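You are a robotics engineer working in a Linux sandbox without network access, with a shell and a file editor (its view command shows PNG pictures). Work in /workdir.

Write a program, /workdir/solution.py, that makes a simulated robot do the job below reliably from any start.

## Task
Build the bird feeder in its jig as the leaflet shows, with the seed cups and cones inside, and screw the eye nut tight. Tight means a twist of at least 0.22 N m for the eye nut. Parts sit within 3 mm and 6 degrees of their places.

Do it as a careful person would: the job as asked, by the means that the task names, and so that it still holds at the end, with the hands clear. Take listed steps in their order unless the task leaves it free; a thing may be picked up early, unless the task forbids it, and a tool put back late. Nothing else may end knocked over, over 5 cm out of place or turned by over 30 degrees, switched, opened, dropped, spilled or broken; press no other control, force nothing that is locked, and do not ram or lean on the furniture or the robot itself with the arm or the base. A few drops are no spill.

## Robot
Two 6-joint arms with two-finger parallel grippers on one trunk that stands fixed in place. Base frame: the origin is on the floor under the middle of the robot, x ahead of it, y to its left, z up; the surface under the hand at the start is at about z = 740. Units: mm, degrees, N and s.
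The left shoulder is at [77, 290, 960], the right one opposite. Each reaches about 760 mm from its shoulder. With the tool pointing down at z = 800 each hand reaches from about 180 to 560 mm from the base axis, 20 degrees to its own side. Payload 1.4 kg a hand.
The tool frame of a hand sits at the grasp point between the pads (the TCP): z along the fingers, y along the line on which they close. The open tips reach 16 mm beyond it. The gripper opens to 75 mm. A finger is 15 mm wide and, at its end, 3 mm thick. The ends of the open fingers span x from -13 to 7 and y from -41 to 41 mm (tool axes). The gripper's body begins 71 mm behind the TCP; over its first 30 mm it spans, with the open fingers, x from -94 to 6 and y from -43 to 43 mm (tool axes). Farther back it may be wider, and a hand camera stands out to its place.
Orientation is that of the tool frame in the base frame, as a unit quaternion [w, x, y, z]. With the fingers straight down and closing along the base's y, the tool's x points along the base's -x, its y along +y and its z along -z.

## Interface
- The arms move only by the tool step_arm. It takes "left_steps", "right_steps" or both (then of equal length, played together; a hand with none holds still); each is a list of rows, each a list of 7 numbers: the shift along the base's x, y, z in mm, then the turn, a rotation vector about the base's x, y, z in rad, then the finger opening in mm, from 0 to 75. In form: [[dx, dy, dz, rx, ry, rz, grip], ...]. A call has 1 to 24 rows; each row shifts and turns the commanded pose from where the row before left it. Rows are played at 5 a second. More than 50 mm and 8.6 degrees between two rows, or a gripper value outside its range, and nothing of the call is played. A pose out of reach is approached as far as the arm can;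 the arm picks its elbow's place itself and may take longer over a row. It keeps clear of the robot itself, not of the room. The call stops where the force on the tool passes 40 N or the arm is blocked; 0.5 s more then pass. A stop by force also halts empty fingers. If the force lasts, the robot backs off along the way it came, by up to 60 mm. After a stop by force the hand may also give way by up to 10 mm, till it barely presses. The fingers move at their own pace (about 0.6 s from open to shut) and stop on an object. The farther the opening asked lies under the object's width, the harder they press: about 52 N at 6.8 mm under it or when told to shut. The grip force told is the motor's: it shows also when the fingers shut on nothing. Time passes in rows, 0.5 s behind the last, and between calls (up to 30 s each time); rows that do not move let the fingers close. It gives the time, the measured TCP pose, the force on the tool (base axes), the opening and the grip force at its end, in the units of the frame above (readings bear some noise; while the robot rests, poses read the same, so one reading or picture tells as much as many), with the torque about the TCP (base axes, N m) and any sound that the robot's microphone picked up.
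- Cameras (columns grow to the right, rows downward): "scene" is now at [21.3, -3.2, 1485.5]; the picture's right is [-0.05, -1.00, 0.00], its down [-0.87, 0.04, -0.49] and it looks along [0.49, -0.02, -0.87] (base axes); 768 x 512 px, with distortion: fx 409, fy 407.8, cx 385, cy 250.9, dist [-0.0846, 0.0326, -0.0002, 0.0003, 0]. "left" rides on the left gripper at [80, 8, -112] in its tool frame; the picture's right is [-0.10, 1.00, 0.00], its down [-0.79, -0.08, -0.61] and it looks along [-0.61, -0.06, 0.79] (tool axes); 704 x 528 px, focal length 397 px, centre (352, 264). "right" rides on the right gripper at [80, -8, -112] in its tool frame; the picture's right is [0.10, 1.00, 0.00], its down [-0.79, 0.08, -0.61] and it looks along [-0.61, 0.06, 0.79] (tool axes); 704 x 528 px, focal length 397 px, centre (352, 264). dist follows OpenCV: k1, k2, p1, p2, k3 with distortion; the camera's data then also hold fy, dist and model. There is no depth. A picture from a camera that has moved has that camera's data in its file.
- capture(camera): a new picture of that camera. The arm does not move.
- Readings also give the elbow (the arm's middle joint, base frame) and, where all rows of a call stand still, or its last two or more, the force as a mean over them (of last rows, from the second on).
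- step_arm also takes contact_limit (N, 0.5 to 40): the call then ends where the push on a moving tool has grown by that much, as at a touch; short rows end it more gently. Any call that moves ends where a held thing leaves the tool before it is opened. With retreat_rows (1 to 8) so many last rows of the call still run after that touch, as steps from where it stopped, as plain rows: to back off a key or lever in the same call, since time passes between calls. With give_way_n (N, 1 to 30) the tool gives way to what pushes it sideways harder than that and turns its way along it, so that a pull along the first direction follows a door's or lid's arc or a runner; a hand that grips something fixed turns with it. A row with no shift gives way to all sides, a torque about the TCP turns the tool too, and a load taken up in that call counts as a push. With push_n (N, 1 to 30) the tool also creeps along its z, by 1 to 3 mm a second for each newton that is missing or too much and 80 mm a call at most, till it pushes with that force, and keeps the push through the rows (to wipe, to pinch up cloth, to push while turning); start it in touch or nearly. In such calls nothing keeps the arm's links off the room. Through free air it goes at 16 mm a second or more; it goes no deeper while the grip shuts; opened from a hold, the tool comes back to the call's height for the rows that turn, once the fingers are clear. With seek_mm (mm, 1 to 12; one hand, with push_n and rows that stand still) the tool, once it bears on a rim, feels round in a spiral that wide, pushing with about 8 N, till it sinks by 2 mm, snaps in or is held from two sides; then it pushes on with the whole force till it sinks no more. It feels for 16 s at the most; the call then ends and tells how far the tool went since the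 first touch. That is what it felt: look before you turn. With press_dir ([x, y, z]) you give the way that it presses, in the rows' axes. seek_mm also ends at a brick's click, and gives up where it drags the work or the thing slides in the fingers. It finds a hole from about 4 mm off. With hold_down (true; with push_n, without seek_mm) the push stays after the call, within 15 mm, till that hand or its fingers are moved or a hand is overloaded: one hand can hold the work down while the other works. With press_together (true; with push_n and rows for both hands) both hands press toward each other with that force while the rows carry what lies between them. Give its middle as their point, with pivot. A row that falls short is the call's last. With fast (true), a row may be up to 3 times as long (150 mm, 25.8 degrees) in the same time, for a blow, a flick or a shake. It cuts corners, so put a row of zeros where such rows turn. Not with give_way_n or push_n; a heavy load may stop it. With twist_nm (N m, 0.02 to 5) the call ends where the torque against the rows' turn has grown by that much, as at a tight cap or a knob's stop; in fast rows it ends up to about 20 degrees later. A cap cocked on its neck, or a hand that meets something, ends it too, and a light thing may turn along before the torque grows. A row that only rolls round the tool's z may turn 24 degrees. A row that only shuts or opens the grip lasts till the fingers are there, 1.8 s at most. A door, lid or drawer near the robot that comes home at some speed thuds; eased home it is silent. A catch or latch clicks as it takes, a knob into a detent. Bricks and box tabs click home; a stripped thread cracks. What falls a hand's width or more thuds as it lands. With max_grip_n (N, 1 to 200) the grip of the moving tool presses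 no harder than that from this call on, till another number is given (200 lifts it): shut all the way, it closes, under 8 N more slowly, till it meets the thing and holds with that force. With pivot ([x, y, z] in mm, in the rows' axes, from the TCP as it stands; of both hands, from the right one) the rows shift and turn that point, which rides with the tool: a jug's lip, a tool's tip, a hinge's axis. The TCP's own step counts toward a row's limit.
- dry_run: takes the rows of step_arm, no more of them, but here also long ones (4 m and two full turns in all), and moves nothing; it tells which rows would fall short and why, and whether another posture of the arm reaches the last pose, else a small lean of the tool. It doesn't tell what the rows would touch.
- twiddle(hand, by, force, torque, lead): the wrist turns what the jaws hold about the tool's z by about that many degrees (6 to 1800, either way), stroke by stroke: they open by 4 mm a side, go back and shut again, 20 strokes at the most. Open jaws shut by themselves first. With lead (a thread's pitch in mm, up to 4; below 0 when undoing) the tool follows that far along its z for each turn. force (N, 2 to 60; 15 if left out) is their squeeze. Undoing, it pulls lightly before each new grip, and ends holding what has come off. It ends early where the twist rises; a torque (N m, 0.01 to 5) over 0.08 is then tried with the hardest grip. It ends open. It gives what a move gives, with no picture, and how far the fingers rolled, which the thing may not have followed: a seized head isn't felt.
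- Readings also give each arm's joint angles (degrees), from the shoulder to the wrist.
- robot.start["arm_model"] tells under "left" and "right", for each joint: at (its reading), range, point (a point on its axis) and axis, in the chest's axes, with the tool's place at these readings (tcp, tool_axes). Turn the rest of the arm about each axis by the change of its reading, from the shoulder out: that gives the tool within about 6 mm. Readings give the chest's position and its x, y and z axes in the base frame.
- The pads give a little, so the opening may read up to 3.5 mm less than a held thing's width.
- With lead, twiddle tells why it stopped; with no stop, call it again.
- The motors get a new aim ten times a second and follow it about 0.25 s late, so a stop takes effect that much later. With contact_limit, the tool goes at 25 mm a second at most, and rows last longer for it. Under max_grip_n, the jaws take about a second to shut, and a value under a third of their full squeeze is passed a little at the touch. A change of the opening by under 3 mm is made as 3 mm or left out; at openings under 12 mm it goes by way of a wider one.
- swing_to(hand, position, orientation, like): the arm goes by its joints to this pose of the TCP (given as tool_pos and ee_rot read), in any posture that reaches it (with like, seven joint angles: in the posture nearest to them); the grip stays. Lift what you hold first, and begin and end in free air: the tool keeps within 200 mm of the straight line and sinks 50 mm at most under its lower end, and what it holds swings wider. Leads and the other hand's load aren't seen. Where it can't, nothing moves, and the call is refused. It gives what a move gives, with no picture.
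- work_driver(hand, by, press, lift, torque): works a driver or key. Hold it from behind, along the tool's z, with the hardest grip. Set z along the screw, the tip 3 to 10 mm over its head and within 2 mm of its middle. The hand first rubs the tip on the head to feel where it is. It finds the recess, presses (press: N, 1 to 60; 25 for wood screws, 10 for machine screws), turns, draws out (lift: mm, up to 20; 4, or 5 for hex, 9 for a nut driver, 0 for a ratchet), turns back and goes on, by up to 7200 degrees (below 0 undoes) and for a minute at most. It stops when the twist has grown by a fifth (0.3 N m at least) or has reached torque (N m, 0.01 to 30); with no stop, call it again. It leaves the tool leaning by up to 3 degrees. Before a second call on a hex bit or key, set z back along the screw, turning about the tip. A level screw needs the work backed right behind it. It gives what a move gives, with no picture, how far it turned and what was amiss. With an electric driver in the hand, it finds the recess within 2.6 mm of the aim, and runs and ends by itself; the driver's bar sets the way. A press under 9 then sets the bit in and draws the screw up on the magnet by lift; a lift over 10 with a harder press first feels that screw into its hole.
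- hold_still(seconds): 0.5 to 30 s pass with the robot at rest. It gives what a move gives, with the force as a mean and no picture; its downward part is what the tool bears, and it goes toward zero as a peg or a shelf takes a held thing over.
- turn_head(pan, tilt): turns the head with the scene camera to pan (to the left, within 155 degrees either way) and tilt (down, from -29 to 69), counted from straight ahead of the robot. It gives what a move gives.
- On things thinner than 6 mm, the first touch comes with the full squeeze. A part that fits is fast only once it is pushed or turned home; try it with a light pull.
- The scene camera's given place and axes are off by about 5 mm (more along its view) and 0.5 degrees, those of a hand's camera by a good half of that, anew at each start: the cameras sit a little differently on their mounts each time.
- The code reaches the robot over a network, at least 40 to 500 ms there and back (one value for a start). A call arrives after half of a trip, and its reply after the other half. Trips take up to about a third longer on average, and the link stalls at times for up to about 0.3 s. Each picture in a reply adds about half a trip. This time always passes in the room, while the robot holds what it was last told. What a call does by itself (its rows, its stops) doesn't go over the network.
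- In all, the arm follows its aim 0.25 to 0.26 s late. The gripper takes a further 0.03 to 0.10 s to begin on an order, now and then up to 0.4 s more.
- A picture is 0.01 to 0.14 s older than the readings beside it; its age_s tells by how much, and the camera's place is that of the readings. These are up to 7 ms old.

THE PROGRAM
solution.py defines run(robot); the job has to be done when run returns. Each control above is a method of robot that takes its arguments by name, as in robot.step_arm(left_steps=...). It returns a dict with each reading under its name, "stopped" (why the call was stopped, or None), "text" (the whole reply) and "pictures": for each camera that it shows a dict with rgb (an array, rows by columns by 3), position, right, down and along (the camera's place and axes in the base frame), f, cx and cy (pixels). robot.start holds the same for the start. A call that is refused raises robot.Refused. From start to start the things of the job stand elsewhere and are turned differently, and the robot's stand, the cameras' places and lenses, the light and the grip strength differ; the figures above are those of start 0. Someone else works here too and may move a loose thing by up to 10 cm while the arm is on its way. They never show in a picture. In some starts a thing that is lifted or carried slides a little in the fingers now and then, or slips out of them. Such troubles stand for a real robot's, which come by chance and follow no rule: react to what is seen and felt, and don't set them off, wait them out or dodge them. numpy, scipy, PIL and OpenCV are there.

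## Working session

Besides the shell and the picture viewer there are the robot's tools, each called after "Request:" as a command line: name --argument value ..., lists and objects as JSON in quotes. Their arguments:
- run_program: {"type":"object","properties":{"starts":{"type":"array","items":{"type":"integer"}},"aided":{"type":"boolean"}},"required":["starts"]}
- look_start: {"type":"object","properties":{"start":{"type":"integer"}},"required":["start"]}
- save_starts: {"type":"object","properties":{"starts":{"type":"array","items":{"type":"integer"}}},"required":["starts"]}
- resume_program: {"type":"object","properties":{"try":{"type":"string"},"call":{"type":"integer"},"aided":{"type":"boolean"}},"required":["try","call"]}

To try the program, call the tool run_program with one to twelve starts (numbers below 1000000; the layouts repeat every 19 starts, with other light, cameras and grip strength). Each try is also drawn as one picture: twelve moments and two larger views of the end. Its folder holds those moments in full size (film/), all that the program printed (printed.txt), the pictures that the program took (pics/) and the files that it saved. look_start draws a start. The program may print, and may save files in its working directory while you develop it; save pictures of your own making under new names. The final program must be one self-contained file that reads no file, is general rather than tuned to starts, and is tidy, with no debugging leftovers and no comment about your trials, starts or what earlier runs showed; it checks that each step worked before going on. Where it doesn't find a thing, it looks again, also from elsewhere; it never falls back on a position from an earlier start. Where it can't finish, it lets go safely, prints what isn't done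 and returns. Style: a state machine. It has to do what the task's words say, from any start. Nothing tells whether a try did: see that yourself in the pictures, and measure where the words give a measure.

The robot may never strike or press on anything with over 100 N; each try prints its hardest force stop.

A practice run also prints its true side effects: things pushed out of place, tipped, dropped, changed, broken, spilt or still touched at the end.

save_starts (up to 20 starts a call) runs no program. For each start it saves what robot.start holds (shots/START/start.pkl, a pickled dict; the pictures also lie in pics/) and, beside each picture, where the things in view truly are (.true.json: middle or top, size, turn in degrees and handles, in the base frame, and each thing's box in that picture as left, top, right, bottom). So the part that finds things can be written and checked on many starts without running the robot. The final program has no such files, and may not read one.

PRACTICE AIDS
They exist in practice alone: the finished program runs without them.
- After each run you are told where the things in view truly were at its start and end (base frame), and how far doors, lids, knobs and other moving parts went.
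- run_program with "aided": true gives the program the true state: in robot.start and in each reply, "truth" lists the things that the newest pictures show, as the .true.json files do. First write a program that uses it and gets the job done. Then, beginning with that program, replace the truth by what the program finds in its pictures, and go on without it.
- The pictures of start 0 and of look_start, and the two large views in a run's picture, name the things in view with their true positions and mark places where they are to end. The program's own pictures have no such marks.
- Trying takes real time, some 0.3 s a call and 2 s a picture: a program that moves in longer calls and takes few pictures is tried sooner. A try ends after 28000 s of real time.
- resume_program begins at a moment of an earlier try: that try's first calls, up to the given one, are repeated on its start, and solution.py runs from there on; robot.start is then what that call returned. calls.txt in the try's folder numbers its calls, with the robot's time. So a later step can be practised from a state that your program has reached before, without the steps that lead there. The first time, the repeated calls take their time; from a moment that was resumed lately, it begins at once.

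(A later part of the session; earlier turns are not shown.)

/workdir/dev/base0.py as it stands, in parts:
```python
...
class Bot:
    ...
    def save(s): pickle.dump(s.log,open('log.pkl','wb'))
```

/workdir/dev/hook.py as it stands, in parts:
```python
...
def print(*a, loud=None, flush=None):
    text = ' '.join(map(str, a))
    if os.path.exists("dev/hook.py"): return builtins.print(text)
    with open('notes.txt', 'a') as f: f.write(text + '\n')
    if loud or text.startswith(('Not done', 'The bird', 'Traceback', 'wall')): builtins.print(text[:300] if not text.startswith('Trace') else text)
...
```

```bash
cd /workdir && sed -n 1,50p src/j_build.py; sed -n 144,260p src/j_build.py; cat src/g_find.py
```

```text
# ---------------------------------------------------------------- the job

def survey_pose(target):
    x = 0.5 * target[0] + 110
    tilt = np.degrees(np.arctan2(target[0] - x + 95, 380)) - 20
    return shift(x, target[1], 980) @ turn(Y, 180 - tilt)


class Builder:
    """The state machine; each state does one thing and returns the next state."""

    MOST_TROUBLES, MOST_ROUNDS, MOST_STROKES, MOST_SECONDS = 8, 30, 60, 3300

    def __init__(self, robot):
        self.robot = robot
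        self.drive = Drive(robot)
        self.world = World(robot, self.drive)
        self.hands = Hands(self.drive, self.world)
        self.seat = self.part = self.leg = self.fitting = self.screwing = self.blocked = self.just_seen = None
        self.scans, self.troubles, self.rounds, self.strokes, self.tight = [], 0, 0, 0, False

    def run(self, state):
        while state:
            try:
                state = state() if self.drive.time < self.MOST_SECONDS else self.finish()
            except (Trouble, self.robot.Refused) as trouble:
                print(f"Trouble: {trouble}.")
                self.troubles += 1
                if self.leg:
                    self.leg.first.arm.handicap += 0.7
                state = self.recover if self.troubles <= self.MOST_TROUBLES else self.finish

    def open_seats(self):
        taken = [part.seat for part in self.world.parts]
        return [seat for step in LEAFLET_STEPS for seat in step if seat not in taken]

    # ---- finding things

    def wake(self):
        self.hands.park_both()
        for pan, tilt in ((0, 60), (0, 52), (15, 60), (-15, 60), (0, 68)):
            if self.world.find_kit(self.world.capture("scene")):
                for arm in self.drive.arms:
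                    self.world.calibrate_mount(arm)
                return self.survey
            self.robot.turn_head(pan=pan, tilt=tilt)
        print("The jig was not found.")
        return self.finish
    def choose(self):
        """Picks the next seat of the leaflet, and the part and hold that suit it best."""
        world, arms, seats = self.world, self.drive.arms, self.open_seats()
        if not seats:
            return self.reach_nut
        if seats[0] is not self.seat:
            self.seat, self.troubles, self.rounds = seats[0], 0, 0
            arms[0].handicap = arms[1].handicap = 0.0
        self.count_round()
        self.blocked, self.leg, world.margin = None, None, 3.0 / (1 + self.troubles)
        parts = self.candidates()
        if not parts:
            raise Trouble(f"no {self.seat.kind.name} is in sight")
        target = self.target(world.room(None, parts if len(parts) == 1 else ()), self.grasps(self.seat.kind))
        for part in parts:
            leg = best_transfer(arms, self.source(part, world.room(None, [part])), target, self.leg.cost - 5 if self.leg else 22)
            if leg:
                self.part, self.leg = part, leg
        return self.take if self.leg and self.leg.cost < 9 else self.make_way

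    def make_way(self):
        """Plans as if no other part lay about; if one is then in the way, it is put aside first."""
        world, arms, direct = self.world, self.drive.arms, self.leg
        rooms = [world.room(None, [part, *world.strays()]) for part in self.candidates()]
        options = [(part, self.source(part, room), room) for part, room in zip(self.candidates(), rooms)]
        target = self.target(rooms[0], self.grasps(self.seat.kind))
        finders = (lambda part, source, room: best_transfer(arms, source, target, direct.cost - 4 if direct else 22),
                   lambda part, source, room: self.detour(part, source, room, target),
                   lambda part, source, room: best_relay(arms, source, room, self.free_places(part)))
        plans = ((finder(*option), option[0]) for finder in finders[:1 if direct else 3] for option in options)
        leg, part = next((plan for plan in plans if plan[0]), (direct, self.part))
        if not leg:
            for part, _, _ in options:
                if self.troubles % 2 and part in world.strays() and not self.at_seat(part):
                    world.lose(part)
            raise Trouble(f"no way was found to take the {self.seat.kind.name}")
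        blockers = [other for other in world.strays() if other is not part and self.nearness(leg, other) < world.margin + 1]
        if leg is direct or not blockers:
            self.leg, self.part = leg, part
            return self.take
        self.blocked = leg
        for blocker in blockers:
            room = world.room(None, [blocker])
            aside = best_relay(arms, self.source(blocker, room), room, self.free_places(blocker))
            if aside:
                self.leg, self.part = aside, blocker
                return self.take
        self.blocked = None
        if not direct:
            raise Trouble(f"the {blockers[0].kind.name} is in the way and can't be moved")
        return self.take

    def at_seat(self, part):
        middles = [apply(pose, part.shape.centre) for pose in (part.pose, self.world.kit @ self.seat.pose)]
        return np.linalg.norm(middles[0] - middles[1]) < 12

    def count_round(self):
        self.rounds += 1
        if self.rounds > self.MOST_ROUNDS:
            self.troubles = self.MOST_TROUBLES
            raise Trouble(f"the {self.seat.kind.name} gets no nearer to its seat")

    def carry(self):
        """Decides where the part in hand goes next, as it is truly held."""
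        self.count_round()
        part, arms = self.part, self.drive.arms
        room = self.world.room(None, [part])
        held, self.leg = InHand(part, arms), None
        if not self.blocked and self.troubles % 3 != 2:
            self.leg = best_transfer(arms, held, self.target(room, held.grasps), 40)
            if self.leg:
                return self.fit
            self.leg = self.detour(part, held, room, self.target(room, self.grasps(part.kind)))
        self.leg = self.leg or self.way_down(part)
        return self.hand_over if self.leg.taker else self.set_down

    def way_down(self, part):
        """A leg that ends with a held part on the mat; if it can't be laid in a way that it rests in, then as it hangs."""
        arms, room = self.drive.arms, self.world.room(None, [part])
        for rests in (part.kind.rests, [frame(axes=part.pose[:3, :3])]):
            leg = best_relay(arms, InHand(part, arms), room, self.free_places(part, rests))
            if leg:
                return leg
        raise Trouble(f"the {part.kind.name} can't be put anywhere as it is held")

    # ---- doing

    def take(self):
        hold, noted = self.leg.first, self.part.pose
        if self.part in self.world.strays() and self.part is not self.just_seen:
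            self.hands.inspect(self.part, hold.arm)
            self.just_seen = self.part
            if max(gap(noted, self.part.pose)) > 6:
                return self.choose
        if not self.hands.grasp(self.part, hold):
            self.drive.set_grip(hold.arm, AJAR)
            return self.choose
        self.hands.lift(self.part, hold)
        return self.carry

    def hand_over(self):
        self.hands.hand_over(self.part, self.leg.second, self.leg.taker)
        return self.carry

    def set_down(self):
        self.hands.set_down(self.part, self.leg.second)
        self.troubles += self.troubles % 3 == 2
        return self.choose

    def fit(self):
        part, hold = self.part, self.leg.second
        eyes = self.hands.bring(part, hold, self.world.kit[:3, :3] @ self.seat.way)
        self.hands.see(eyes, part)
        self.world.sort_out(part)
        if max(gap(hold.grasp, inverse(part.in_hand))) > 4 or not self.hands.has_room(part, hold):
            return self.carry
        self.fitting = Fitting(self.hands, part, self.seat, hold, eyes)


# ---------------------------------------------------------------- finding loose parts

@dataclass(eq=False)
class Part(Body):
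    """A part of the kit.

    It is free after the travel against the way; it has a seat once it is in, and a holder while it is carried.
    """
    kind: Kind = None
    travel: float = 0.0
    way: tuple = (0, 0, -1)
    seat: Seat = None
    holder: Arm = None
    in_hand: np.ndarray = None
    gripped: np.ndarray = None
    width: float = 0.0

    def grip(self, arm, in_hand):
        self.holder, self.width, self.traced, self.in_hand, self.gripped = arm, arm.width, False, in_hand, in_hand

    def turn_round(self, flip):
        self.pose = self.pose @ flip
        if self.holder:
            self.in_hand, self.gripped = self.in_hand @ flip, self.gripped @ flip

    def expect_in_hand(self, tool):
        """Sets where the part is to be expected in the tool; it can slide along the pads and pivot on them, and little else."""
        strayed = twist_between(np.eye(4), self.in_hand @ inverse(self.gripped))
        self.pose = tool @ nudged(np.eye(4), strayed * (1, 0.5, 1, 0.5, 1, 0.5)) @ self.gripped
        rows = lever(self.pose[:3, 3] - tool[:3, 3]) @ np.kron(np.eye(2), tool[:3, :3])
        self.cov = rows @ spread((1.4, 0.45, 1.4), (0.9, 2, 0.9)) @ rows.T


def likeness(features, tones):
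    return np.max([np.exp(-0.5 * (((features - np.float32(mean)) / np.float32(size)) ** 2).sum(-1)) for mean, size in tones], axis=0)


def tone_features(view):
    logs = np.log(cv2.GaussianBlur(np.float32(view.rgb), (0, 0), 0.8) + 8)
    light = logs.mean(2)
    busy = cv2.GaussianBlur(abs(light - cv2.GaussianBlur(light, (0, 0), 2)), (0, 0), 2)
    return np.dstack([logs[..., 0] - logs[..., 1], logs[..., 1] - logs[..., 2], busy])


class Scan:
    """What a located picture shows besides the bodies that are known."""

    def __init__(self, view, tint):
        self.view, self.bodies = view, []
        features = tone_features(view) - tint
        plain = 0.7 * likeness(features, BACKGROUND) + 0.16
        self.suits = {tones: np.int8(60 * np.log((likeness(features, tones) + 0.1) / plain)) for tones in TONES}
        angles = 2 * np.pi * np.arange(View.BINS) / View.BINS
        lines = np.einsum("khw,kc->hwc", view.edge_map(0.5), np.float32([np.cos(angles), np.sin(angles)]).T)
        self.lines = np.int8((lines / 3.6).round().clip(-127, 127))
        self.depth = np.full(view.size[::-1], 9999, np.int16)
        self.taken = np.zeros(view.size[::-1], bool)
        view.drop_blurred_maps()

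    def copy(self, parts):
        """The same scan with these parts known too."""
        twin = copy.copy(self)
        twin.lines, twin.taken = self.lines.copy(), self.taken.copy()
        twin.explain([Body(part.shape, part.pose) for part in parts])
        return twin

    def explain(self, bodies):
        """Takes these bodies' edges and colours out of what is to be searched."""
        view, eye = self.view, self.view.pose[:3, 3]
        self.bodies = self.bodies + bodies
        columns, rows = np.meshgrid(*[np.arange(1.5, size, 4) for size in view.size])
        rays, depth = view.rays(np.c_[columns.ravel(), rows.ravel()]), np.full(columns.size, 9999.0)
        for body in bodies:
            if body.shape is not MAT:
                near, axes = rays_near(eye, rays, apply(body.pose, body.shape.centre), body.shape.radius), body.pose[:3, :3]
                depth[near] = np.minimum(depth[near], body.shape.cast((eye - body.pose[:3, 3]) @ axes, rays[near] @ axes))
        depth = cv2.resize(np.int16(depth).reshape(columns.shape), view.size, interpolation=cv2.INTER_NEAREST)
        self.depth = np.minimum(self.depth, depth)
        self.taken |= cv2.dilate(np.uint8(depth < 9999), np.ones((5, 5))) > 0
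        known = np.zeros(view.size[::-1], np.uint8)
        column, row = Trace(view, self.bodies, [body for body in bodies if body.traced], 1).pixels.round().astype(int).T
        known[row, column] = 1
        self.lines[cv2.dilate(known, np.ones((5, 5))) > 0] = 0

    def sharpness(self, points):
        """In how many pixels a square millimetre shows at each of the points."""
        pixels, depth = self.view.project(points), np.linalg.norm(points - self.view.pose[:3, 3], axis=1)
        column, row = pixels.astype(int).clip(0, self.view.size - 1).T
        return self.view.inside(pixels, 15) * (depth < self.depth[row, column] + 4) * (self.view.focal[0] / depth) ** 2

    def read(self, points, blur, kind=None):
        """The blurred edge directions (doubled), or how well the colour suits a kind, at these points.

        The points are n x 3 x m, in the camera's frame. Also returns whether each can be seen, and its place in the picture.
        """
        view = self.view
        flat = points[:, :2] / np.maximum(points[:, 2:], 1)
        column, row = ((flat[:, k] * float(view.focal[k]) + float(view.middle[k]) + 0.5).clip(0, view.size[k] - 1).astype(np.int32)
                       for k in (0, 1))
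        seen = ((column > 1) & (column < view.size[0] - 2) & (row > 1) & (row < view.size[1] - 2)
                & (np.sqrt((points ** 2).sum(1)) < self.depth[row, column] + 4))
        top, left = (max(each.min(initial=500) - 3 * blur, 0) for each in (row, column))
        window = np.s_[top:row.max(initial=top) + 3 * blur, left:column.max(initial=left) + 3 * blur]
        if kind:
            layer = np.minimum(self.suits[kind.tones][window] / np.float32(120), ~self.taken[window])
        else:
            layer = self.lines[window] * np.float32(blur ** 0.7 / 100)
        return cv2.GaussianBlur(layer, (0, 0), blur)[row - top, column - left], seen, flat

    def score(self, kind, poses, blur):
        """How strongly the picture speaks for a part of this kind at each of the poses; blur is in mm."""
        if len(poses) > 1000:
            return np.concatenate([self.score(kind, some, blur) for some in np.array_split(poses, 2)])
        place, direction, first, second, smooth, inner = kind.template
        local = (inverse(self.view.pose) @ poses).astype(np.float32)
        axes, origin = local[:, :3, :3], local[:, :3, 3:]
        scale = self.view.focal[0] / max(self.view.pose[2, 3] - TABLE_HEIGHT, 150) / 1.15
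        blur = max(round(blur * scale), 1)
        values, seen, _ = self.read(axes @ inner.T.astype(np.float32) + origin, blur, kind)
        scores = (values * seen).mean(1)
        rows = np.flatnonzero(seen.any(1))
        axes, origin = axes[rows], origin[rows]
        eye = -(origin.transpose(0, 2, 1) @ axes)[:, 0]
        facing = [(eye @ normal.T - (place * normal).sum(1)) / np.linalg.norm(eye, axis=1, keepdims=True) for normal in (first, second)]
        shown = np.where(smooth, abs(facing[0] + facing[1]) < 0.55, np.where(facing[0] * facing[1] < 0, 1, 0.4 * (facing[0] > 0)))
        values, seen, flat = self.read(axes @ place.T + origin, blur)
        heading = axes @ direction.T
        dx, dy = (heading[:, k] - flat[:, k] * heading[:, 2] for k in (0, 1))
        length = np.sqrt(dx * dx + dy * dy) + 1e-6
        agreement = (values[..., 0] * (dx * dx - dy * dy) + values[..., 1] * 2 * dx * dy) / length * np.where(smooth, 1, -1)
        scores[rows] += 1.5 * (shown * seen * (agreement - 0.12 * length)).sum(1) / (shown * length).sum(1)
        return scores * min(scale, 1.0) ** 0.5


class Floor:
    """The heights of the table and of what is known to lie on it."""

    def __init__(self, kit, bodies):
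        self.corner = kit[:2, 3] - (320, 800)
        cells = self.corner + 4 * np.stack(np.meshgrid(range(200), range(400), indexing="ij"), -1)
        on_mat = MAT.distance(apply(inverse(kit), np.c_[cells.reshape(-1, 2), np.full(80000, kit[2, 3] + MAT_TOP - 1)])) < 0
        self.heights = np.where(on_mat, MAT_TOP, TABLE_TOP).reshape(200, 400) + kit[2, 3]
        for body in bodies:
            points = apply(body.pose, body.shape.skin)
            np.maximum.at(self.heights, self.cells(points), points[:, 2])

    def cells(self, points):
        return tuple(((points[..., k] - self.corner[k]) / 4).round().astype(int).clip(0, size - 1) for k, size in enumerate((200, 400)))

    def settle(self, kind, rest, places, headings):
        """The poses in which a part comes to rest on what lies under it."""
        poses = np.tile(np.eye(4), (len(places), 1, 1))
        poses[:, :3, :3] = Rotation.from_rotvec(np.outer(headings, Z)).as_matrix()
        poses[:, :2, 3] = places[:, :2]
        lying = rest @ shift(*-kind.shape.centre)
        skin = apply(lying, kind.shape.skin)
        under = skin[skin[:, 2] < skin[:, 2].min() + 3]
        under = under[np.linspace(0, len(under) - 1, 40).astype(int)]
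        heights = self.heights[self.cells(under @ poses[:, :3, :3].transpose(0, 2, 1) + poses[:, None, :3, 3])] - under[:, 2]
        slopes = np.linspace(-0.2, 0.2, 17) if kind.long else np.zeros(1)
        lifts = (heights[:, None] - slopes[:, None] * under[:, 0]).max(2) + 4 * abs(slopes)
        poses[:, 2, 3] = lifts.min(1) - 4 * abs(slopes[lifts.argmin(1)])
        poses[:, :3, :3] = poses[:, :3, :3] @ Rotation.from_rotvec(np.outer(-slopes[lifts.argmin(1)], Y)).as_matrix()
        return poses @ lying

    def lay_flat(self, part):
        """Sets a part that seems to lie on level ground exactly on it; returns whether it does."""
        kind, middle = part.kind, apply(part.pose, part.shape.centre)
        heights = self.heights[self.cells(apply(part.pose, part.shape.skin))]
        up = max((part.pose[:3, :3] @ (rest @ twin)[2, :3] for rest in kind.rests for twin in kind.twins), key=lambda up: up[2])
        pose = nudged(part.pose, lever(part.pose[:3, 3] - middle) @ np.r_[0, 0, 0, np.cross(up, Z)])
        above = apply(pose, part.shape.corners)[:, 2].min() - heights.min()
        flat = np.percentile(heights, 90) < heights.min() + 1 and abs(above) < 6 and up[2] > (0.99 if kind.long else 0.96)
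        if flat:
            part.pose = moved(pose, -above * Z)
        return flat

    def free_places(self, kind, rests, kit):
        """Poses in which a part can be laid on the mat well away from all else, each with a cost."""
        level = self.heights - kit[2, 3] - MAT_TOP
        to_things, to_edge = (4 * cv2.distanceTransform(np.uint8(free), cv2.DIST_L2, 5) for free in (level < 1, level > -1))
        grid = apply(kit, np.array(list(itertools.product(range(-175, 140, 15), range(-390, 400, 15), [0]))))
        found = []
        for rank, rest in enumerate(rests):
            lying = rest @ shift(*-kind.shape.centre)
            skin = apply(lying, kind.shape.skin)
            rim = skin[ConvexHull(skin[:, :2]).vertices]
            rim = np.vstack([rim[::len(rim) // 12 + 1] * share for share in np.linspace(0, 1, 7)])
            for heading in (0,) if kind.round and not rank else range(0, 360, 30):
                cells = self.cells(grid[:, None] + apply(turn(Z, heading), rim))
                spare = np.minimum(to_things[cells].min(1), 8 * to_edge[cells].min(1))
                costs = np.where(spare > 18, 8 * np.exp(-spare / 30) + 3 * (rank > 0), np.inf)
                while costs.min() < np.inf:
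                    x, y, _ = grid[costs.argmin()]
                    found.append((costs.min(), shift(x, y, kit[2, 3] + MAT_TOP - skin[:, 2].min()) @ turn(Z, heading) @ lying))
                    costs[np.linalg.norm(grid[:, :2] - (x, y), axis=1) < (40 if kind.round and not rank else 150)] = np.inf
        return found


def resting_doubt(kind, pose):
    """The covariance of a part's pose when it was found lying there."""
    long = kind.long
    axis = np.outer(pose[:3, 0], pose[:3, 0]) * long
    cov = np.diag(np.r_[3, 3, 1.5 + 2 * long, np.radians([2, 2, 10 - 7 * long])] ** 2)
    cov[3:, 3:] += axis * np.radians(9) ** 2
    return cov


def guesses(scans, floor, kind, rest, places, effort):
    """The likeliest poses for a part that lies in this way with its middle near one of the places, each with its score.

    The greater the effort, the more places are tried whose colour does not suit.
    """
    middles = np.c_[places[:, :2], floor.heights[floor.cells(places)] + np.ptp(apply(rest, kind.shape.skin)[:, 2]) / 2]
    appeal = np.zeros(len(places))
    for scan in scans:
        values, seen, _ = scan.read(apply(inverse(scan.view.pose), middles).T[None], 3, kind)
        appeal += (seen * values)[0]
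    turns = 8 if kind.long else 1 if kind.round and rest[2, 2] == 1 else 4
    spots = middles[np.argsort(-appeal - 0.25 * RNG.gumbel(size=len(appeal)))[:4000 // turns if kind.long else 2000 * effort // turns]]
    spots = np.repeat(spots, turns, 0)
    headings = RNG.uniform(0, 2 * np.pi, len(spots))
    for blur in (5, 4, 3, 2, 1.5, 1.5):
        poses = floor.settle(kind, rest, spots, headings)
        scores = sum(scan.score(kind, poses, blur) for scan in scans)
        order, best = np.argsort(-scores), []
        while len(order) and len(best) < 18 + 2 * effort:
            near = np.linalg.norm(spots[order, :2] - spots[order[0], :2], axis=1) < 0.6 * kind.shape.radius + 8
            best += list(np.resize(order[near][:4], 4))
            order = order[~near]
        draws = RNG.standard_normal((25 * len(best), 4)) * (np.arange(25 * len(best))[:, None] % 25 > 0)
        spots, headings = np.repeat(spots[best], 25, 0), np.repeat(headings[best], 25)
        spots[:, :2] += blur * (0.7 * draws[:, :2] + 0.03 * kind.shape.radius * draws[:, 3:] * np.c_[np.cos(headings), np.sin(headings)])
        headings += draws[:, 2] * blur / kind.shape.radius * RNG.choice((1, 1, 5), len(spots))
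    return [(scores[k], poses[k]) for k in best[::4]]


def fitted(scans, kind, pose):
    """A guess brought onto the pictures' edges: how strongly they speak for it, and the part."""
    part = Part(kind.shape, pose, resting_doubt(kind, pose), False, kind)
    for widths in ((2.5, 1.8, 1.3), (1.3, 1, 1)):
        traces = [Trace(scan.view, [*scan.bodies, part], [part], 2) for scan in scans]
        cov = adjust(traces, [part], widths, priors={part: pose})[part]
    part.cov = cov + spread(1, 1.5)
    shares, counts = np.array([trace.support() for trace in traces]).T
    scores = [scan.score(kind, part.pose[None], 1.2)[0] for scan in scans]
    score = sum(scores) + 2 * (shares - 0.35) @ counts / max(counts.max(), 1)
    return min(score, score * np.interp(shares @ counts / max(counts.sum(), 1), (0.25, 0.52), (0.1, 1))), part


def speckle(view, pose):
    """How much the colour of a small patch at this pose varies in both directions, as that of seeds does but not a shadow's."""
    grid = np.stack(np.meshgrid(*[np.arange(-8, 8.1, 0.5)] * 2, [0]), -1)[:, :, 0]
    logs = np.log(view.sample(np.float32(view.rgb), view.project(apply(pose, grid))) + 8)
    tone = cv2.GaussianBlur(logs[..., 2] - logs[..., 0], (0, 0), 1.4)
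    bends = np.array([np.gradient(slope) for slope in np.gradient(tone)]).T[3:-3, 3:-3]
    return 1000 * np.median(abs(np.linalg.eigvalsh(bends)).min(-1))


def edge_fits(scans, kind, poses):
    """The poses near these in which a part's exact edges fit best, the best first."""
    options = []
    for pose in poses:
        body, middle = Body(kind.shape, pose, resting_doubt(kind, pose)), apply(pose, kind.shape.centre)
        traces, carry = [Trace(scan.view, [*scan.bodies, body], [body], 2) for scan in scans], lever(middle - pose[:3, 3])
        twist = search(traces, [body], middle, carry @ body.cov @ carry.T + spread((4, 4, 1), 0), 400)
        body.pose = nudged(pose, lever(pose[:3, 3] - middle) @ twist)
        adjust(traces, [body], (2, 1.4, 1, 1))
        shares, counts = np.array([trace.support() for trace in traces]).T
        options.append((shares @ counts / max(counts.sum(), 1), body.pose))
    return [pose for _, pose in sorted(options, key=lambda option: -option[0])]


def odd_roll(part):
    """How unusually a long part lies, from 0 (flat on a face) to 1 (upside down)."""
    up = np.abs(part.pose[2, 1:3])
    return 1.0 if part.pose[2, 2] < -0.7 and part.kind is not SLAT else up.min()


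def refound(scans, lost):
    """The score and the part that the pictures show best near where one was last known to be."""
    body = Body(lost.shape, lost.pose)
    traces = [Trace(scan.view, [*scan.bodies, body], [body], 2) for scan in scans]
    score, part = fitted(scans, lost.kind, nudged(lost.pose, search(traces, [body], lost.pose[:3, 3], spread(5, 5))))
    part.travel, part.way = lost.travel, lost.way
    return score, part


def best_guess(scans, floor, kind, places, effort, lost):
    """The score and the part of this kind that the pictures show best, near the places or near one that was lost."""
    found = sorted((guess for rest in kind.rests for guess in guesses(scans, floor, kind, rest, places, effort)),
                   key=lambda guess: -guess[0])
    poses = [pose for _, pose in found[:6 if kind.long else None]]
    fits = sorted((fitted(scans, kind, pose) for pose in poses), key=lambda fit: -fit[0])
    centres = np.array([apply(part.pose, kind.shape.centre) for _, part in fits])
    if kind is NUT:
        apart = [centre for k, centre in enumerate(centres) if (np.linalg.norm(centres[:k] - centre, axis=1) > 12).all()]
        groups = [floor.settle(kind, rest, np.tile(centre, (15, 1)), np.radians(range(0, 360, 24)))
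                  for centre in apart[:4] for rest in kind.rests]
    elif kind.long:
        heading = np.arctan2(*fits[0][1].pose[1::-1, 0])
        middle = shift(*kind.shape.centre)
        groups = [floor.settle(kind, rest, centres[[0, 0]], np.full(2, heading)) for rest in kind.rests]
        groups += [[fits[0][1].pose @ middle @ turn(X, side + roll) @ inverse(middle) for roll in (-20, -7, 7, 20)]
                   for side in range(0, 360, 90)]
    else:
        groups = [poses]
    fits += [fitted(scans, kind, pose) for group in groups for pose in edge_fits(scans, kind, group)[:3]]
    score, part = max(fits, key=lambda fit: fit[0] * (1 - 0.3 * kind.long * odd_roll(fit[1])))
    score, part = max([(score, part)] + [refound(scans, each) for each in lost if each.kind is kind], key=lambda fit: fit[0])
    for scan in scans:
        scan.view.drop_blurred_maps()
    return score, part
```

```bash
cd /workdir && cat src/d_kit.py; grep -n "def take_stock" -B2 -A62 src/g_world.py
```

```text
# ---------------------------------------------------------------- the kit; its origin is the middle of the base's top

TABLE_HEIGHT = 740.0
MAT_TOP, TABLE_TOP, ROD_TOP, ROOF_PITCH = -30.0, -38.0, 146.7, 22.0
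LEAD_IN, THREAD_PITCH, NUT_HOME, EYE = 4.3, 1.0, 136.3, 28.7
CUP_HEIGHT = 36.0
SIGNS = (-1, 1)


def roof(x):
    return 107.0 - abs(x) * np.tan(np.radians(ROOF_PITCH))


def on_roof(x):
    return shift(x, 0, roof(x)) @ turn(Y, np.sign(x) * ROOF_PITCH)


def mirrored(*outline):
    return [(sign * x, z) for sign in SIGNS for x, z in outline]


BASE = Shape(
    (box(both(70.1), both(95.1), (-20, 0)),
     *[box(both(20.2), (s * 71.8, s * 84.2), (-18, 0)) for s in SIGNS],
     *[rod(15.3, (-15, 0), shift(s * 32), 32) for s in SIGNS],
     *[box((s * 45, s * 70.1), (t * 39.8, t * 50.2), (-15.1, -4.7)) for s in SIGNS for t in SIGNS]),
    rod(2.9, (0, ROD_TOP)), *[rod(2.9, (0, 15.7), shift(0, s * 45)) for s in SIGNS])
JIG_AND_RACKS = Shape(
    box(both(78.2), both(103.1), (MAT_TOP, -20)),
    *[(box((s * 50.2, s * 78.2), (t * 75.1, t * 103.1), (-20, -12)),
       box((s * 50.2, s * 70.1), (t * 75.1, t * 95.1), (-20, -12))) for s in SIGNS for t in SIGNS],
    box((-35.3, 115.3), (-215.8, -134.2), (MAT_TOP, -14)),
    *[box((x - 5, x + 5), (122, 400), (MAT_TOP, -22)) for x in (-15, 95)],
    *[box((x - 3.9, x + 3.9), (125, 284.6), (MAT_TOP, -22)) for x in (-145.5, -110.5)],
    *[box((x - 8, x + 8), (-375, -235), (MAT_TOP, -20)) for x in (0, 80)],
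    *[box((x - 8, x + 8), (y + t * 3.5, y + t * 9.7), (-20, -11)) for x in (0, 80) for y in (-255, -305) for t in SIGNS],
    *[rod(2.5, (MAT_TOP, -16), shift(-115, y)) for y in (-160.3, -230.3)])
MAT = Shape(box((-190, 149.7), both(409.7), (TABLE_TOP, MAT_TOP)), spacing=4)
TABLE = Shape(box((-220, 500), both(900), (TABLE_TOP - 100, TABLE_TOP)))
LEAFLET = Shape(box((165, 400), (-330, 330), (TABLE_TOP, 40)), box((200, 400), (-330, 330), (40, 130)),
                box((240, 400), (-330, 330), (130, 260)))

TURNED = [turn(Z, angle) for angle in (0, 180)]
ROUND = [turn(Z, angle) for angle in range(0, 360, 15)]


def pinches(points, width, cost=0.0, axes=np.eye(4), depths=(0, 6, 10)):
    """Places where the pads can take a part, closing along y of the given axes."""
    return [(shift(*point) @ axes, width, cost + 0.035 * abs(point[0]), depths) for point in points]


@dataclass(eq=False)
class Kind:
    """One kind of part: its shape, the turns that leave it alike, how it can be held and how it can lie.

    The blur is the factor by which a fit of its edges is less certain than their number suggests.
    """
    name: str
    shape: Shape
    twins: list
    pinches: list
    rests: list
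    tones: tuple
    squeeze: float = 200
    blur: float = 20

    @property
    def long(self):
        return self.shape.radius > 50

    @property
    def round(self):
        return len(self.twins) >= len(ROUND)

    @cached_property
    def template(self):
        """A few points on the edges (place, direction, face normals, whether round), and a few inside."""
        place, tangent, _, first, second, smooth, length, _ = self.shape.outline
        chosen = RNG.choice(len(place), 130, p=length / length.sum())
        direction = np.where(smooth[:, None], unit(first + second), tangent)
        inner = RNG.uniform(self.shape.corners.min(0), self.shape.corners.max(0), (600, 3))
        inner = inner[self.shape.distance(inner) < -1.5][:24]
        return *[column[chosen].astype(np.float32) for column in (place, direction, first, second)], smooth[chosen], inner

    @cached_property
    def grasps(self):
        """Poses of the tool in the part's frame, with the width held and how poor the hold is."""
        found = []
        for pinch, width, cost, depths in self.pinches:
            for depth, lean, flip in itertools.product(depths, range(0, 360, 10), TURNED):
                pose = pinch @ turn(Y, lean) @ flip @ shift(2.5 - 0.2 * depth, 0, -depth)
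                if gripper(width + 2).distance(apply(inverse(pose), self.shape.skin)).min() > 0:
                    found.append((pose, width, cost + 0.1 * depth))
        return [np.array(column) for column in zip(*found)]


# Tones: red over green and green over blue (as logarithms, less those of the mat), and how busy the texture is,
# each as a mean and a spread.
WOOD = (((0.37, 0.44, 0.05), (0.06, 0.06, 0.1)),)
RED = (((0.97, 0.2, 0.03), (0.15, 0.1, 0.1)),)
GREEN = (((-0.37, 0.35, 0.03), (0.1, 0.08, 0.1)),)
SEEDS = (((0.28, 0.5, 0.11), (0.06, 0.08, 0.05)),)
PAPER = (((0.13, 0.19, 0.03), (0.06, 0.08, 0.04)), ((0.21, 0.41, 0.035), (0.04, 0.06, 0.02)),
         ((0.2, 0.45, 0.1), (0.07, 0.08, 0.05)))
STEEL = (((0.08, 0.1, 0.15), (0.1, 0.12, 0.08)), ((0.19, 0.24, 0.07), (0.05, 0.06, 0.06)))
TONES = (WOOD, RED, GREEN, SEEDS, PAPER, STEEL)
BACKGROUND = (((0.26, 0.39, 0.01), (0.035, 0.04, 0.02)), ((0, 0, 0.01), (0.04, 0.05, 0.02)))

ACROSS = turn(X, 90)
PERCH = Kind("perch", Shape(Convex([(s * x, y, z) for s in SIGNS for x, half in ((31.5, 5), (33, 3.5))
                                    for y in both(half) for z in both(half)])),
             [turn(X, angle) @ end for angle in range(0, 360, 90) for end in TURNED],
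             pinches([(x, 0, 0) for x in (5, 12, 18, 24)], 10, depths=(6, 10, 14))
             + pinches([(x, 0, 0) for x in (1, 8)], 10, 0.3, turn(Y, 5), (10, 15)), [np.eye(4)], WOOD, 30)
CUP = Kind("seed cup", Shape(rod(15.1, (0, CUP_HEIGHT), sides=24), spacing=1), ROUND,
           pinches([(0, 0, z) for z in (22, 28)], 30, depths=(3, 8)), [np.eye(4), turn(Y, 90)], PAPER, 25)
CONE = Kind("cone", Shape(lathe([(12.4, 0), (17.3, 7), (19.1, 17), (18.3, 29), (15.3, 41), (10.5, 50), (4, 54.3)]), spacing=1), ROUND,
            pinches([(0, 0, 20)], 37, depths=(2, 6)), [np.eye(4), turn(Y, 100)], SEEDS, 25, 400)
GABLE = Kind("gable", Shape(
    (box(both(72), both(6), (0, 24.4)), *[box((s * 58.5, s * 65.7), both(6), (11.6, 24.4)) for s in SIGNS]),
    box(both(20), both(6), (-16, 0)),
    *[slab(mirrored(*pair), 6) for pair in (((58.5, 24.4), (39.9, 29.2)), ((39.9, 29.2), (32, 43.3)),
                                            ((32, 43.3), (35.9, 59.4)))],
    (slab(mirrored((35.9, 59.4), (56, 73.7), (56, roof(56)), (7.7, roof(7.7))), 6), box(both(7.7), both(6), (85.2, 104))),
    *[rod(2.9, (0, 9.1), on_roof(s * x)) for s in SIGNS for x in (19.4, 50)]), TURNED,
    pinches([(0, 0, 72), (0, 0, 55), (24, 0, 80), (42, 0, 78), (20, 0, 45), (45, 0, 13)], 12, depths=(0, 6))
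    + pinches([(0, 0, -8)], 40, 2, turn(Z, 90), (6, 10)), [ACROSS], WOOD)
RAIL = Kind("side rail", Shape((box(both(94), both(3), both(13)),
                                *[box((s * 71.2, s * 85), both(3), (-13, -5.2)) for s in SIGNS])), TURNED,
            pinches([(x, 0, 4) for x in (0, 15, 28, 42, 56)], 6) + pinches([(x, 0, 4) for x in (6, 12)], 6, 0.2, turn(Y, 5), (4, 8))
            + pinches([(x, 0, 0) for x in (0, 50)], 26, 2, ACROSS, (10, 13.8)),
            [ACROSS, np.eye(4), turn(X, 180)], RED)
BEAM = Kind("ridge beam", Shape((box(both(94), both(7), both(12)), box(both(3.5), both(3.5), both(12)),
                                 *[box((s * 71.3, s * 84.8), both(7), (-12, -6.4)) for s in SIGNS])), TURNED,
            pinches([(x, 0, 3) for x in (0, 16, 30, 44, 58)], 14) + pinches([(x, 0, 0) for x in (0, 25, 50)], 24, 2, ACROSS, (6, 10)),
            [np.eye(4), ACROSS, turn(X, 180)], WOOD)
SLAT = Kind("roof slat", Shape((box(both(100), both(16), both(3.5)), *[rod(3.5, both(3.5), shift(s * 78)) for s in SIGNS])),
            [end @ face for end in TURNED for face in (np.eye(4), turn(X, 180))],
            pinches([(x, 0, 0) for x in (0, 20, 38, 55)], 32, depths=(8, 11, 13, 14.3)), [np.eye(4)], GREEN)
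BOARD = Kind("ridge board", Shape((Convex([(x, y, z) for x in both(100) for y, z in mirrored((15, 0), (15, 12), (12, 15))]),
                                   Convex([(x, y, z) for x in both(100) for y, z in mirrored((15, 0), (0, 6))]),
                                   box(both(3.6), both(3.6), (0, 15)))), TURNED,
             pinches([(x, 0, 6) for x in (0, 18, 36, 54, 72)], 30, depths=(7, 10, 12))
             + pinches([(x, 0, 7.5) for x in (0, 25, 50)], 30, 1, depths=(14,))
             + pinches([(x, 0, 7.5) for x in (12, 45)], 15, 3, ACROSS, (4,)), [np.eye(4), turn(X, 180), ACROSS], RED)
BEAD = Kind("spacer", Shape((rod(11.1, both(5.1), sides=24), rod(3.4, both(5.1))), spacing=1),
            [spin @ face for spin in ROUND for face in (np.eye(4), turn(X, 180))],
            pinches([(0, 0, 0)], 22, depths=(8, 11, 13)), [np.eye(4), ACROSS], WOOD)
NUT = Kind("eye nut", Shape((rod(10.5, (0, 14.2), sides=24), rod(3.6, (0, 8))), *hoop(12.5, 3.4, EYE), spacing=1), TURNED,
           pinches([(0, 0, 38)], 7, depths=(2,)) + pinches([(0, 0, EYE)], 32, 1, turn(Z, 90), (8, 12, 14))
           + [pinch for angle in range(0, 180, 30) for pinch in pinches([(0, 0, 7)], 21, 0, turn(Z, angle), (8, 11, 13))],
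           [np.eye(4), turn(X, 104.5)], STEEL)

RACKED = ([(PERCH, shift(-127.7, 142 + 42 * k, -17), 0) for k in range(4)]
          + [(SLAT, shift(40, 142 + 60 * k, -18.5), 0) for k in range(4)]
          + [(GABLE, shift(40, y, -14), 16) for y in (-150, -200)]
          + [(RAIL, shift(40, y, -7), 9) for y in (-255, -305)])
LOOSE = (CUP, CUP, CONE, CONE, BEAM, BOARD, BEAD, NUT)
PRESSABLE = (PERCH, RAIL, BEAM, SLAT, BOARD)


@dataclass(eq=False)
class Seat:
    """A part's place in the feeder, and the way it goes in.

    The gates are the distances short of home at which something has to enter; the nose is the point that enters first,
    or the middle of two that lie the reach to either side. It may be let go at one of the stops, rolled by one of the rolls.
    """
    kind: Kind
    pose: np.ndarray
    way: np.ndarray
    gates: tuple
    nose: tuple
    reach: float = 0.0
    stops: tuple = (0,)
    rolls: tuple = (0,)
    spins: tuple = (0,)

    @property
    def travel(self):
        return self.gates[0]


ALONG = turn(Z, 90)
LEAFLET_STEPS = (
    [Seat(PERCH, shift(s * 81, t * 45, -10), -s * X, (22,), (-s * 33, 0, 0), stops=(0, 5, 9)) for s in (1, -1) for t in SIGNS],
    [Seat(CUP, shift(s * 32, 0, -15), -Z, (15,), (0, 0, 0), stops=(0, 7)) for s in (1, -1)],
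    [Seat(CONE, shift(0, s * 45), -Z, (15.7,), (0, 0, 0)) for s in SIGNS],
    [Seat(GABLE, shift(0, s * 78, 0.8), -Z, (15.2,), (0, 0, -16), 20) for s in (1, -1)],
    [Seat(RAIL, shift(s * 62.1, 0, 17.2) @ ALONG, -Z, (12.6, 7.8), (0, 0, -5.2), 78, (0, 4), s * np.array((0, 2.5, 4)))
     for s in (1, -1)],
    [Seat(BEAM, shift(0, 0, 92.5) @ ALONG, -Z, (66.2, 24.3, 5.6), (0, 0, -12), 78, (0, 15))],
    [Seat(SLAT, shift(z=1) @ on_roof(x) @ shift(z=3.5) @ ALONG, -on_roof(x)[:3, 2], (9.1,), (0, 0, -3.5), 78, (0, 3, 4.6, 6),
          np.sign(x) * np.array((0, 6, 11))) for x in (-50, 50, 19.4, -19.4)],
    [Seat(BOARD, shift(0, 0, 110.1) @ ALONG, -Z, (30.6,), (0, 0, 6), stops=(0, 8))],
    [Seat(BEAD, shift(0, 0, 130.7), -Z, (21.1,), (0, 0, -5.1), stops=(0, 6, 12))],
    [Seat(NUT, shift(0, 0, ROD_TOP - LEAD_IN), -Z, (LEAD_IN,), (0, 0, 0), spins=range(0, 180, 15))])
145-                self.lose(part)
146-
147:    def take_stock(self, scans, places, effort, enough):
148-        """Looks for the missing parts near the places; returns the best guess that was too weak, if any."""
149-        scans, found = [scan.copy(self.loose()) for scan in scans], {}
150-        while self.missing:
151-            floor = self.floor()
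152-            found = {kind: found.get(kind) or best_guess(scans, floor, kind, places, effort, self.lost) for kind in self.missing}
153-            score, part = found.pop(max(found, key=lambda kind: found[kind][0]))
154-            if score < enough:
155-                return part if score > 0.4 * enough else None
156-            self.missing.remove(part.kind)
157-            self.parts.append(part)
158-            for scan in scans:
159-                scan.explain([Body(part.shape, part.pose)])
160-            found = {kind: (score, other) for kind, (score, other) in found.items()
161-                     if part.shape.distance(apply(inverse(part.pose) @ other.pose, other.shape.skin)).min() > 5}
162-        self.lost = []
163-        return None
164-
165-    def calibrate_mount(self, arm):
166-        """Finds how the hand's camera sits, from its view of the fingers at several openings."""
167-        views = []
168-        for opening in (75, 40, AJAR):
169-            self.drive.set_grip(arm, opening)
170-            views.append((self.capture(arm.hand), arm.width))
171-        arm.mount = fit_mount(views, nominal_mount(arm.hand))
172-
173-    def look(self, arms, part=None, hoped=()):
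174-        """Takes a picture with each of these hands' cameras, and corrects from them the arms and the part.
175-
176-        The part is also tried in the poses that are hoped for. Returns whether the pictures bear it out.
177-        """
178-        self.views = views = {arm: self.capture(arm.hand) for arm in arms}
179-        for arm, view in views.items():
180-            arm.stands_at(view.told @ inverse(arm.told_mount))
181-        bodies, priors, ties, adrift = self.bodies(), {}, [], []
182-        landmarks = [body for body in bodies if body.traced and body is not part]
183-        for arm, view in views.items():
184-            view.pose, view.cov, _ = arm.camera()
185-            priors[view] = view.pose
186-            trace = Trace(view, bodies, landmarks)
187-            if len(trace.owner) > 60:
188-                view.pose = nudged(view.pose, -search([trace], landmarks, view.pose[:3, 3], 1.5 * view.cov + spread(0.8, 0.15), 600))
189-                adjust([Trace(view, bodies, landmarks)], [view], (2, 1.4, 1), priors=priors)
190-            else:
191-                adrift.append(view)
192-        focus = [part] if part else []
193-        if part:
194-            before, main = part.pose, views[part.holder or arms[0]]
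195-            if part.holder:
196-                part.expect_in_hand(main.pose @ inverse(part.holder.mount))
197-            elif main in adrift:
198-                carry = lever(part.pose[:3, 3] - main.pose[:3, 3])
199-                part.cov = part.cov + carry @ main.cov @ carry.T
200-            priors[part] = self.match(part, [view for view in views.values() if view is main or view not in adrift], bodies, hoped)
201-            doubt, relative = part.cov, inverse(main.pose) @ priors[part]
202-            if part.holder:
203-                ties.append((main, part, relative, doubt))
204-                part.cov = None
205-            for view in set(adrift) - {main}:
206-                view.pose = nudged(view.pose, -search([Trace(view, bodies, focus, 2)], focus, view.pose[:3, 3], 3 * view.cov))
207-        for widths in ((2, 1.4, 1), (1.2, 1, 0.8, 0.8)):
208-            traces = [Trace(view, bodies, traced, pitch) for view in views.values() for traced, pitch in ((landmarks, 4), (focus, 2))]
209-            covs = adjust(traces, [*views.values(), *focus], widths, ties, priors)
```

View /workdir/runs/030_start190/pics/387_scene.png

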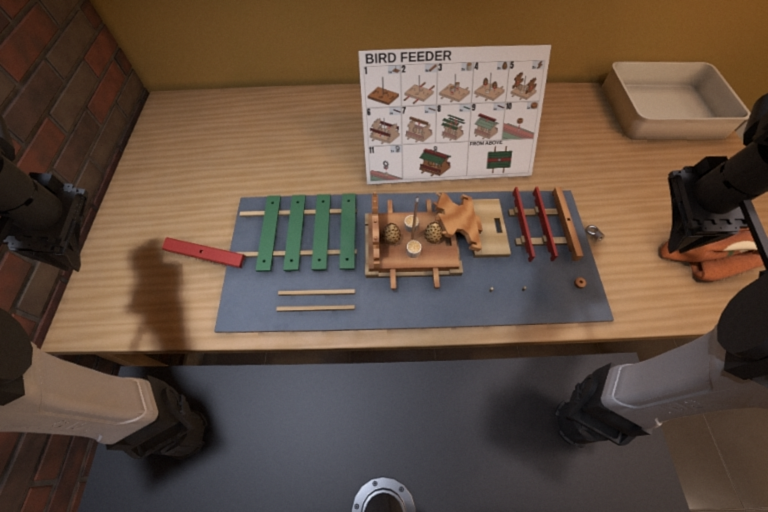

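```bash
cd /workdir && ls runs/030_start190/pics/*.png | tail -40 | tr '\n' ' '; sed -n 260,351p src/j_build.py; sed -n 100,146p src/g_world.py; grep -n "def inspect" -A28 src/i_hands.py; python3 - <<'E'
from PIL import Image
import glob
fs=sorted(glob.glob('runs/030_start190/pics/3[5-9]*_right.png'))[:6]
ims=[Image.open(f) for f in fs]
W=Image.new('RGB',(704*3//1,528*2))
for i,m in enumerate(ims): W.paste(m,(704*(i%3),528*(i//3)))
W.resize((1584,792)).save('/tmp/m.png'); print(fs)
E
```

```text
runs/030_start190/pics/375_right.png runs/030_start190/pics/377_right.png runs/030_start190/pics/379_right.png runs/030_start190/pics/382_right.png runs/030_start190/pics/387_scene.png runs/030_start190/pics/389_left.png runs/030_start190/pics/391_left.png runs/030_start190/pics/393_right.png runs/030_start190/pics/395_right.png runs/030_start190/pics/397_right.png runs/030_start190/pics/403_scene.png runs/030_start190/pics/405_left.png runs/030_start190/pics/407_left.png runs/030_start190/pics/409_right.png runs/030_start190/pics/411_right.png runs/030_start190/pics/416_scene.png runs/030_start190/pics/418_left.png runs/030_start190/pics/420_left.png runs/030_start190/pics/422_right.png runs/030_start190/pics/424_right.png runs/030_start190/pics/429_scene.png runs/030_start190/pics/431_left.png runs/030_start190/pics/433_left.png runs/030_start190/pics/435_right.png runs/030_start190/pics/437_right.png runs/030_start190/pics/442_scene.png runs/030_start190/pics/444_left.png runs/030_start190/pics/446_left.png runs/030_start190/pics/448_right.png runs/030_start190/pics/450_right.png runs/030_start190/pics/455_scene.png runs/030_start190/pics/457_left.png runs/030_start190/pics/459_left.png runs/030_start190/pics/461_right.png runs/030_start190/pics/463_right.png runs/030_start190/pics/468_scene.png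 runs/030_start190/pics/470_left.png runs/030_start190/pics/472_left.png runs/030_start190/pics/474_right.png runs/030_start190/pics/476_right.png         self.fitting = Fitting(self.hands, part, self.seat, hold, eyes)
        self.fitting.run()
        part.travel, part.way = self.seat.travel, self.fitting.way
        self.hands.let_go(part, hold)
        return self.check

    def check(self):
        if not self.fitting.seated():
            raise Trouble(f"the {self.part.kind.name} is not quite in its seat")
        self.drive.set_grip(self.fitting.arm, AJAR)
        print(f"Put in: {self.part.kind.name}.")
        return self.choose

    def reach_nut(self):
        nut = next(part for part in self.world.parts if part.kind is NUT)
        self.screwing = Screwing(self.hands, nut)
        self.screwing.plan_run_down()
        return self.run_down

    def count_stroke(self):
        self.strokes += 1
        if self.strokes > self.MOST_STROKES:
            self.troubles = self.MOST_TROUBLES
            raise Trouble("the eye nut does not get tight")

    def run_down(self):
        self.count_stroke()
        return self.run_down if self.screwing.run_down() else self.tighten

    def tighten(self):
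        self.count_stroke()
        twists = self.screwing.tighten()
        if twists[-1] >= Screwing.TIGHT:
            return self.check_nut
        if len(twists) < 20 or np.mean(twists[-6:]) > Screwing.SLACK:
            return self.tighten
        self.screwing.plan_run_down()
        return self.run_down

    def check_nut(self):
        if self.screwing.height() > NUT_HOME + 4:
            raise Trouble("the eye nut binds before it is down")
        self.tight = True
        print("The eye nut is tight.")
        return self.finish

    # ---- ending

    def back_out(self, arm):
        """Gets a hand into free air; it keeps the part that it holds."""
        part = self.hands.held(arm)
        if part and arm.width < EMPTY:
            self.world.lose(part)
        elif not part and arm.grip == 0:
            self.drive.set_grip(arm, Screwing.OPENING if self.screwing else arm.width + 14)
        self.hands.leave(arm)
        if not self.hands.held(arm):
            self.drive.set_grip(arm, AJAR)

    def recover(self):
        """Goes on from what the hands still hold, or else from a new look at the table."""
        for action, arm in itertools.product((self.hands.give_room, self.back_out), self.drive.arms):
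            action(arm)
        return self.carry if self.part and self.part.holder else self.survey if self.world.kit is not None else self.wake

    def lay_aside(self, arm):
        part = self.hands.held(arm)
        if part:
            self.hands.set_down(part, self.way_down(part).second)

    def lower(self, arm):
        """Lowers a part that could not be laid aside till it touches, and opens the hand."""
        part = self.hands.held(arm)
        if part:
            self.hands.exits[arm] = [arm.pose]
            with contextlib.suppress(Trouble):
                self.drive.line(arm, moved(arm.pose, (TABLE_HEIGHT - arm.pose[2, 3]) * Z), contact_limit=10)
            self.world.lose(part)
            self.back_out(arm)

    def finish(self):
        """Leaves the hands empty and clear of the feeder, and tells what is not done."""
        self.blocked = None
        actions = (self.hands.give_room, self.back_out, self.lay_aside, self.lower, self.hands.park, self.hands.park)
        for action, arm in itertools.product(actions, self.drive.arms):
            try:
                action(arm)
            except (Trouble, self.robot.Refused) as trouble:
                print(f"Trouble: {trouble}.")
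        left = [f"put in the {seat.kind.name}" for seat in self.open_seats()] + ["tighten the eye nut"] * (not self.tight)
        print("Not done: " + "; ".join(left) + "." if left else "The bird feeder is built.")
        return None
        """Makes a located picture ready to be searched; the mat tells the camera's colour cast."""
        bodies = self.bodies()
        points = apply(self.kit, np.array(list(itertools.product(range(-180, 140, 20), range(-400, 400, 20), [MAT_TOP + 0.5]))))
        points = points[in_sight(view.pose[:3, 3], points, bodies) & view.inside(view.project(points))]
        if len(points) > 40 or camera not in self.tints:
            self.tints[camera] = np.median(view.sample(tone_features(view), view.project(points)), 0) * np.float32((1, 1, 0))
        scan = Scan(view, self.tints[camera])
        scan.explain([Body(body.shape, body.pose, traced=body.traced) for body in bodies + self.solids[3:] if body not in self.loose()])
        return scan

    def loose(self):
        return [part for part in self.parts if not part.seat and not part.holder]

    def strays(self):
        """The loose parts that are not in their racks."""
        return [part for part in self.loose() if not part.traced]

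    def shows(self, arm, part):
        """Whether the hand's camera has enough of the part before it to tell where it is."""
        hiders = [body for body in self.bodies() if body is not part]
        return in_picture(arm.pose @ arm.mount, apply(part.pose, part.shape.skin[::3]), hiders).mean() > 0.3

    def expect_resting(self, part):
        """Sets how far from its noted pose a part that lies somewhere is to be looked for."""
        if part.traced:
            part.cov = spread(1.2, 0.6)
        elif part.kind is NUT:
            part.cov = spread((3, 3, 2.5), (3, 3, 6))
            part.cov[3:, 3:] += np.outer(part.pose[:3, 2], part.pose[:3, 2]) * np.radians(10) ** 2
        elif self.floor([part]).lay_flat(part):
            part.cov = spread((3, 3, 0.6), (1, 1, 3 if part.kind.long else 8))
        else:
            part.cov = resting_doubt(part.kind, part.pose) + spread(1, 1.5)

    def lose(self, part):
        part.holder = None
        self.parts.remove(part)
        self.missing.append(part.kind)
        self.lost.append(part)

    def confirm(self, scans):
        """Drops the loose parts that the scans don't show where they were."""
        for part in self.loose():
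            views = [Trace(scan.view, scan.bodies + self.loose(), [part], 2).measure(3).support() for scan in scans]
            if max([share for share, count in views if count > 25], default=1) < 0.45:
                self.lose(part)

109:    def inspect(self, part, arm):
110-        """Looks at a part that lies about from a safe height, since it may have been moved, and sees which way up it is."""
111-        for eye in (arm, self.drive.other(arm)):
112-            if self.watch(eye, apply(part.pose, part.shape.skin[::5]), part.pose[:3, 2] if part.kind is CUP else Z, [part]):
113-                self.see_where([eye], part)
114-                if self.world.sort_out(part):
115-                    return
116-
117-    def reach(self, part, hold):
118-        """Brings the open fingers round the part; returns the grasp on it, or None if it lies too far off for this hold."""
119-        drive, arm, giver = self.drive, hold.arm, part.holder
120-        grasp = hold.grasp if giver else inverse(part.pose) @ hold.pose
121-        back, eyes, share = twist_between(hold.pose, hold.empty_out), [arm, giver] if giver else [arm], 1.0
122-        if not giver:
123-            self.go(arm, hold.empty_out, hold.pose)
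124-        elif not self.try_go(arm, hold.empty_out, -3):
125-            raise Trouble("no way was found for the second hand")
126-        drive.set_grip(arm, hold.opening)
127-        self.exits[arm] = [hold.empty_out]
128-        while share > 0.3 and not self.world.shows(arm, part):
129-            share *= 0.7
130-            self.world.look([arm])
131-            drive.line(arm, nudged(hold.pose, back * share), contact_limit=15)
132-        self.see_where(eyes, part)
133-        goal = part.pose @ grasp
134-        mm, degrees = gap(goal, hold.pose)
135-        if mm > 3 or degrees > 3:
136-            room = self.world.room(None, [part])
137-            if mm > 15 or degrees > 15 or min(room.clearance(arm, nudged(goal, back * k / 4), hold.opening) for k in range(5)) < 0:
['runs/030_start190/pics/358_right.png', 'runs/030_start190/pics/360_right.png', 'runs/030_start190/pics/362_right.png', 'runs/030_start190/pics/366_right.png', 'runs/030_start190/pics/369_right.png', 'runs/030_start190/pics/373_right.png']
```

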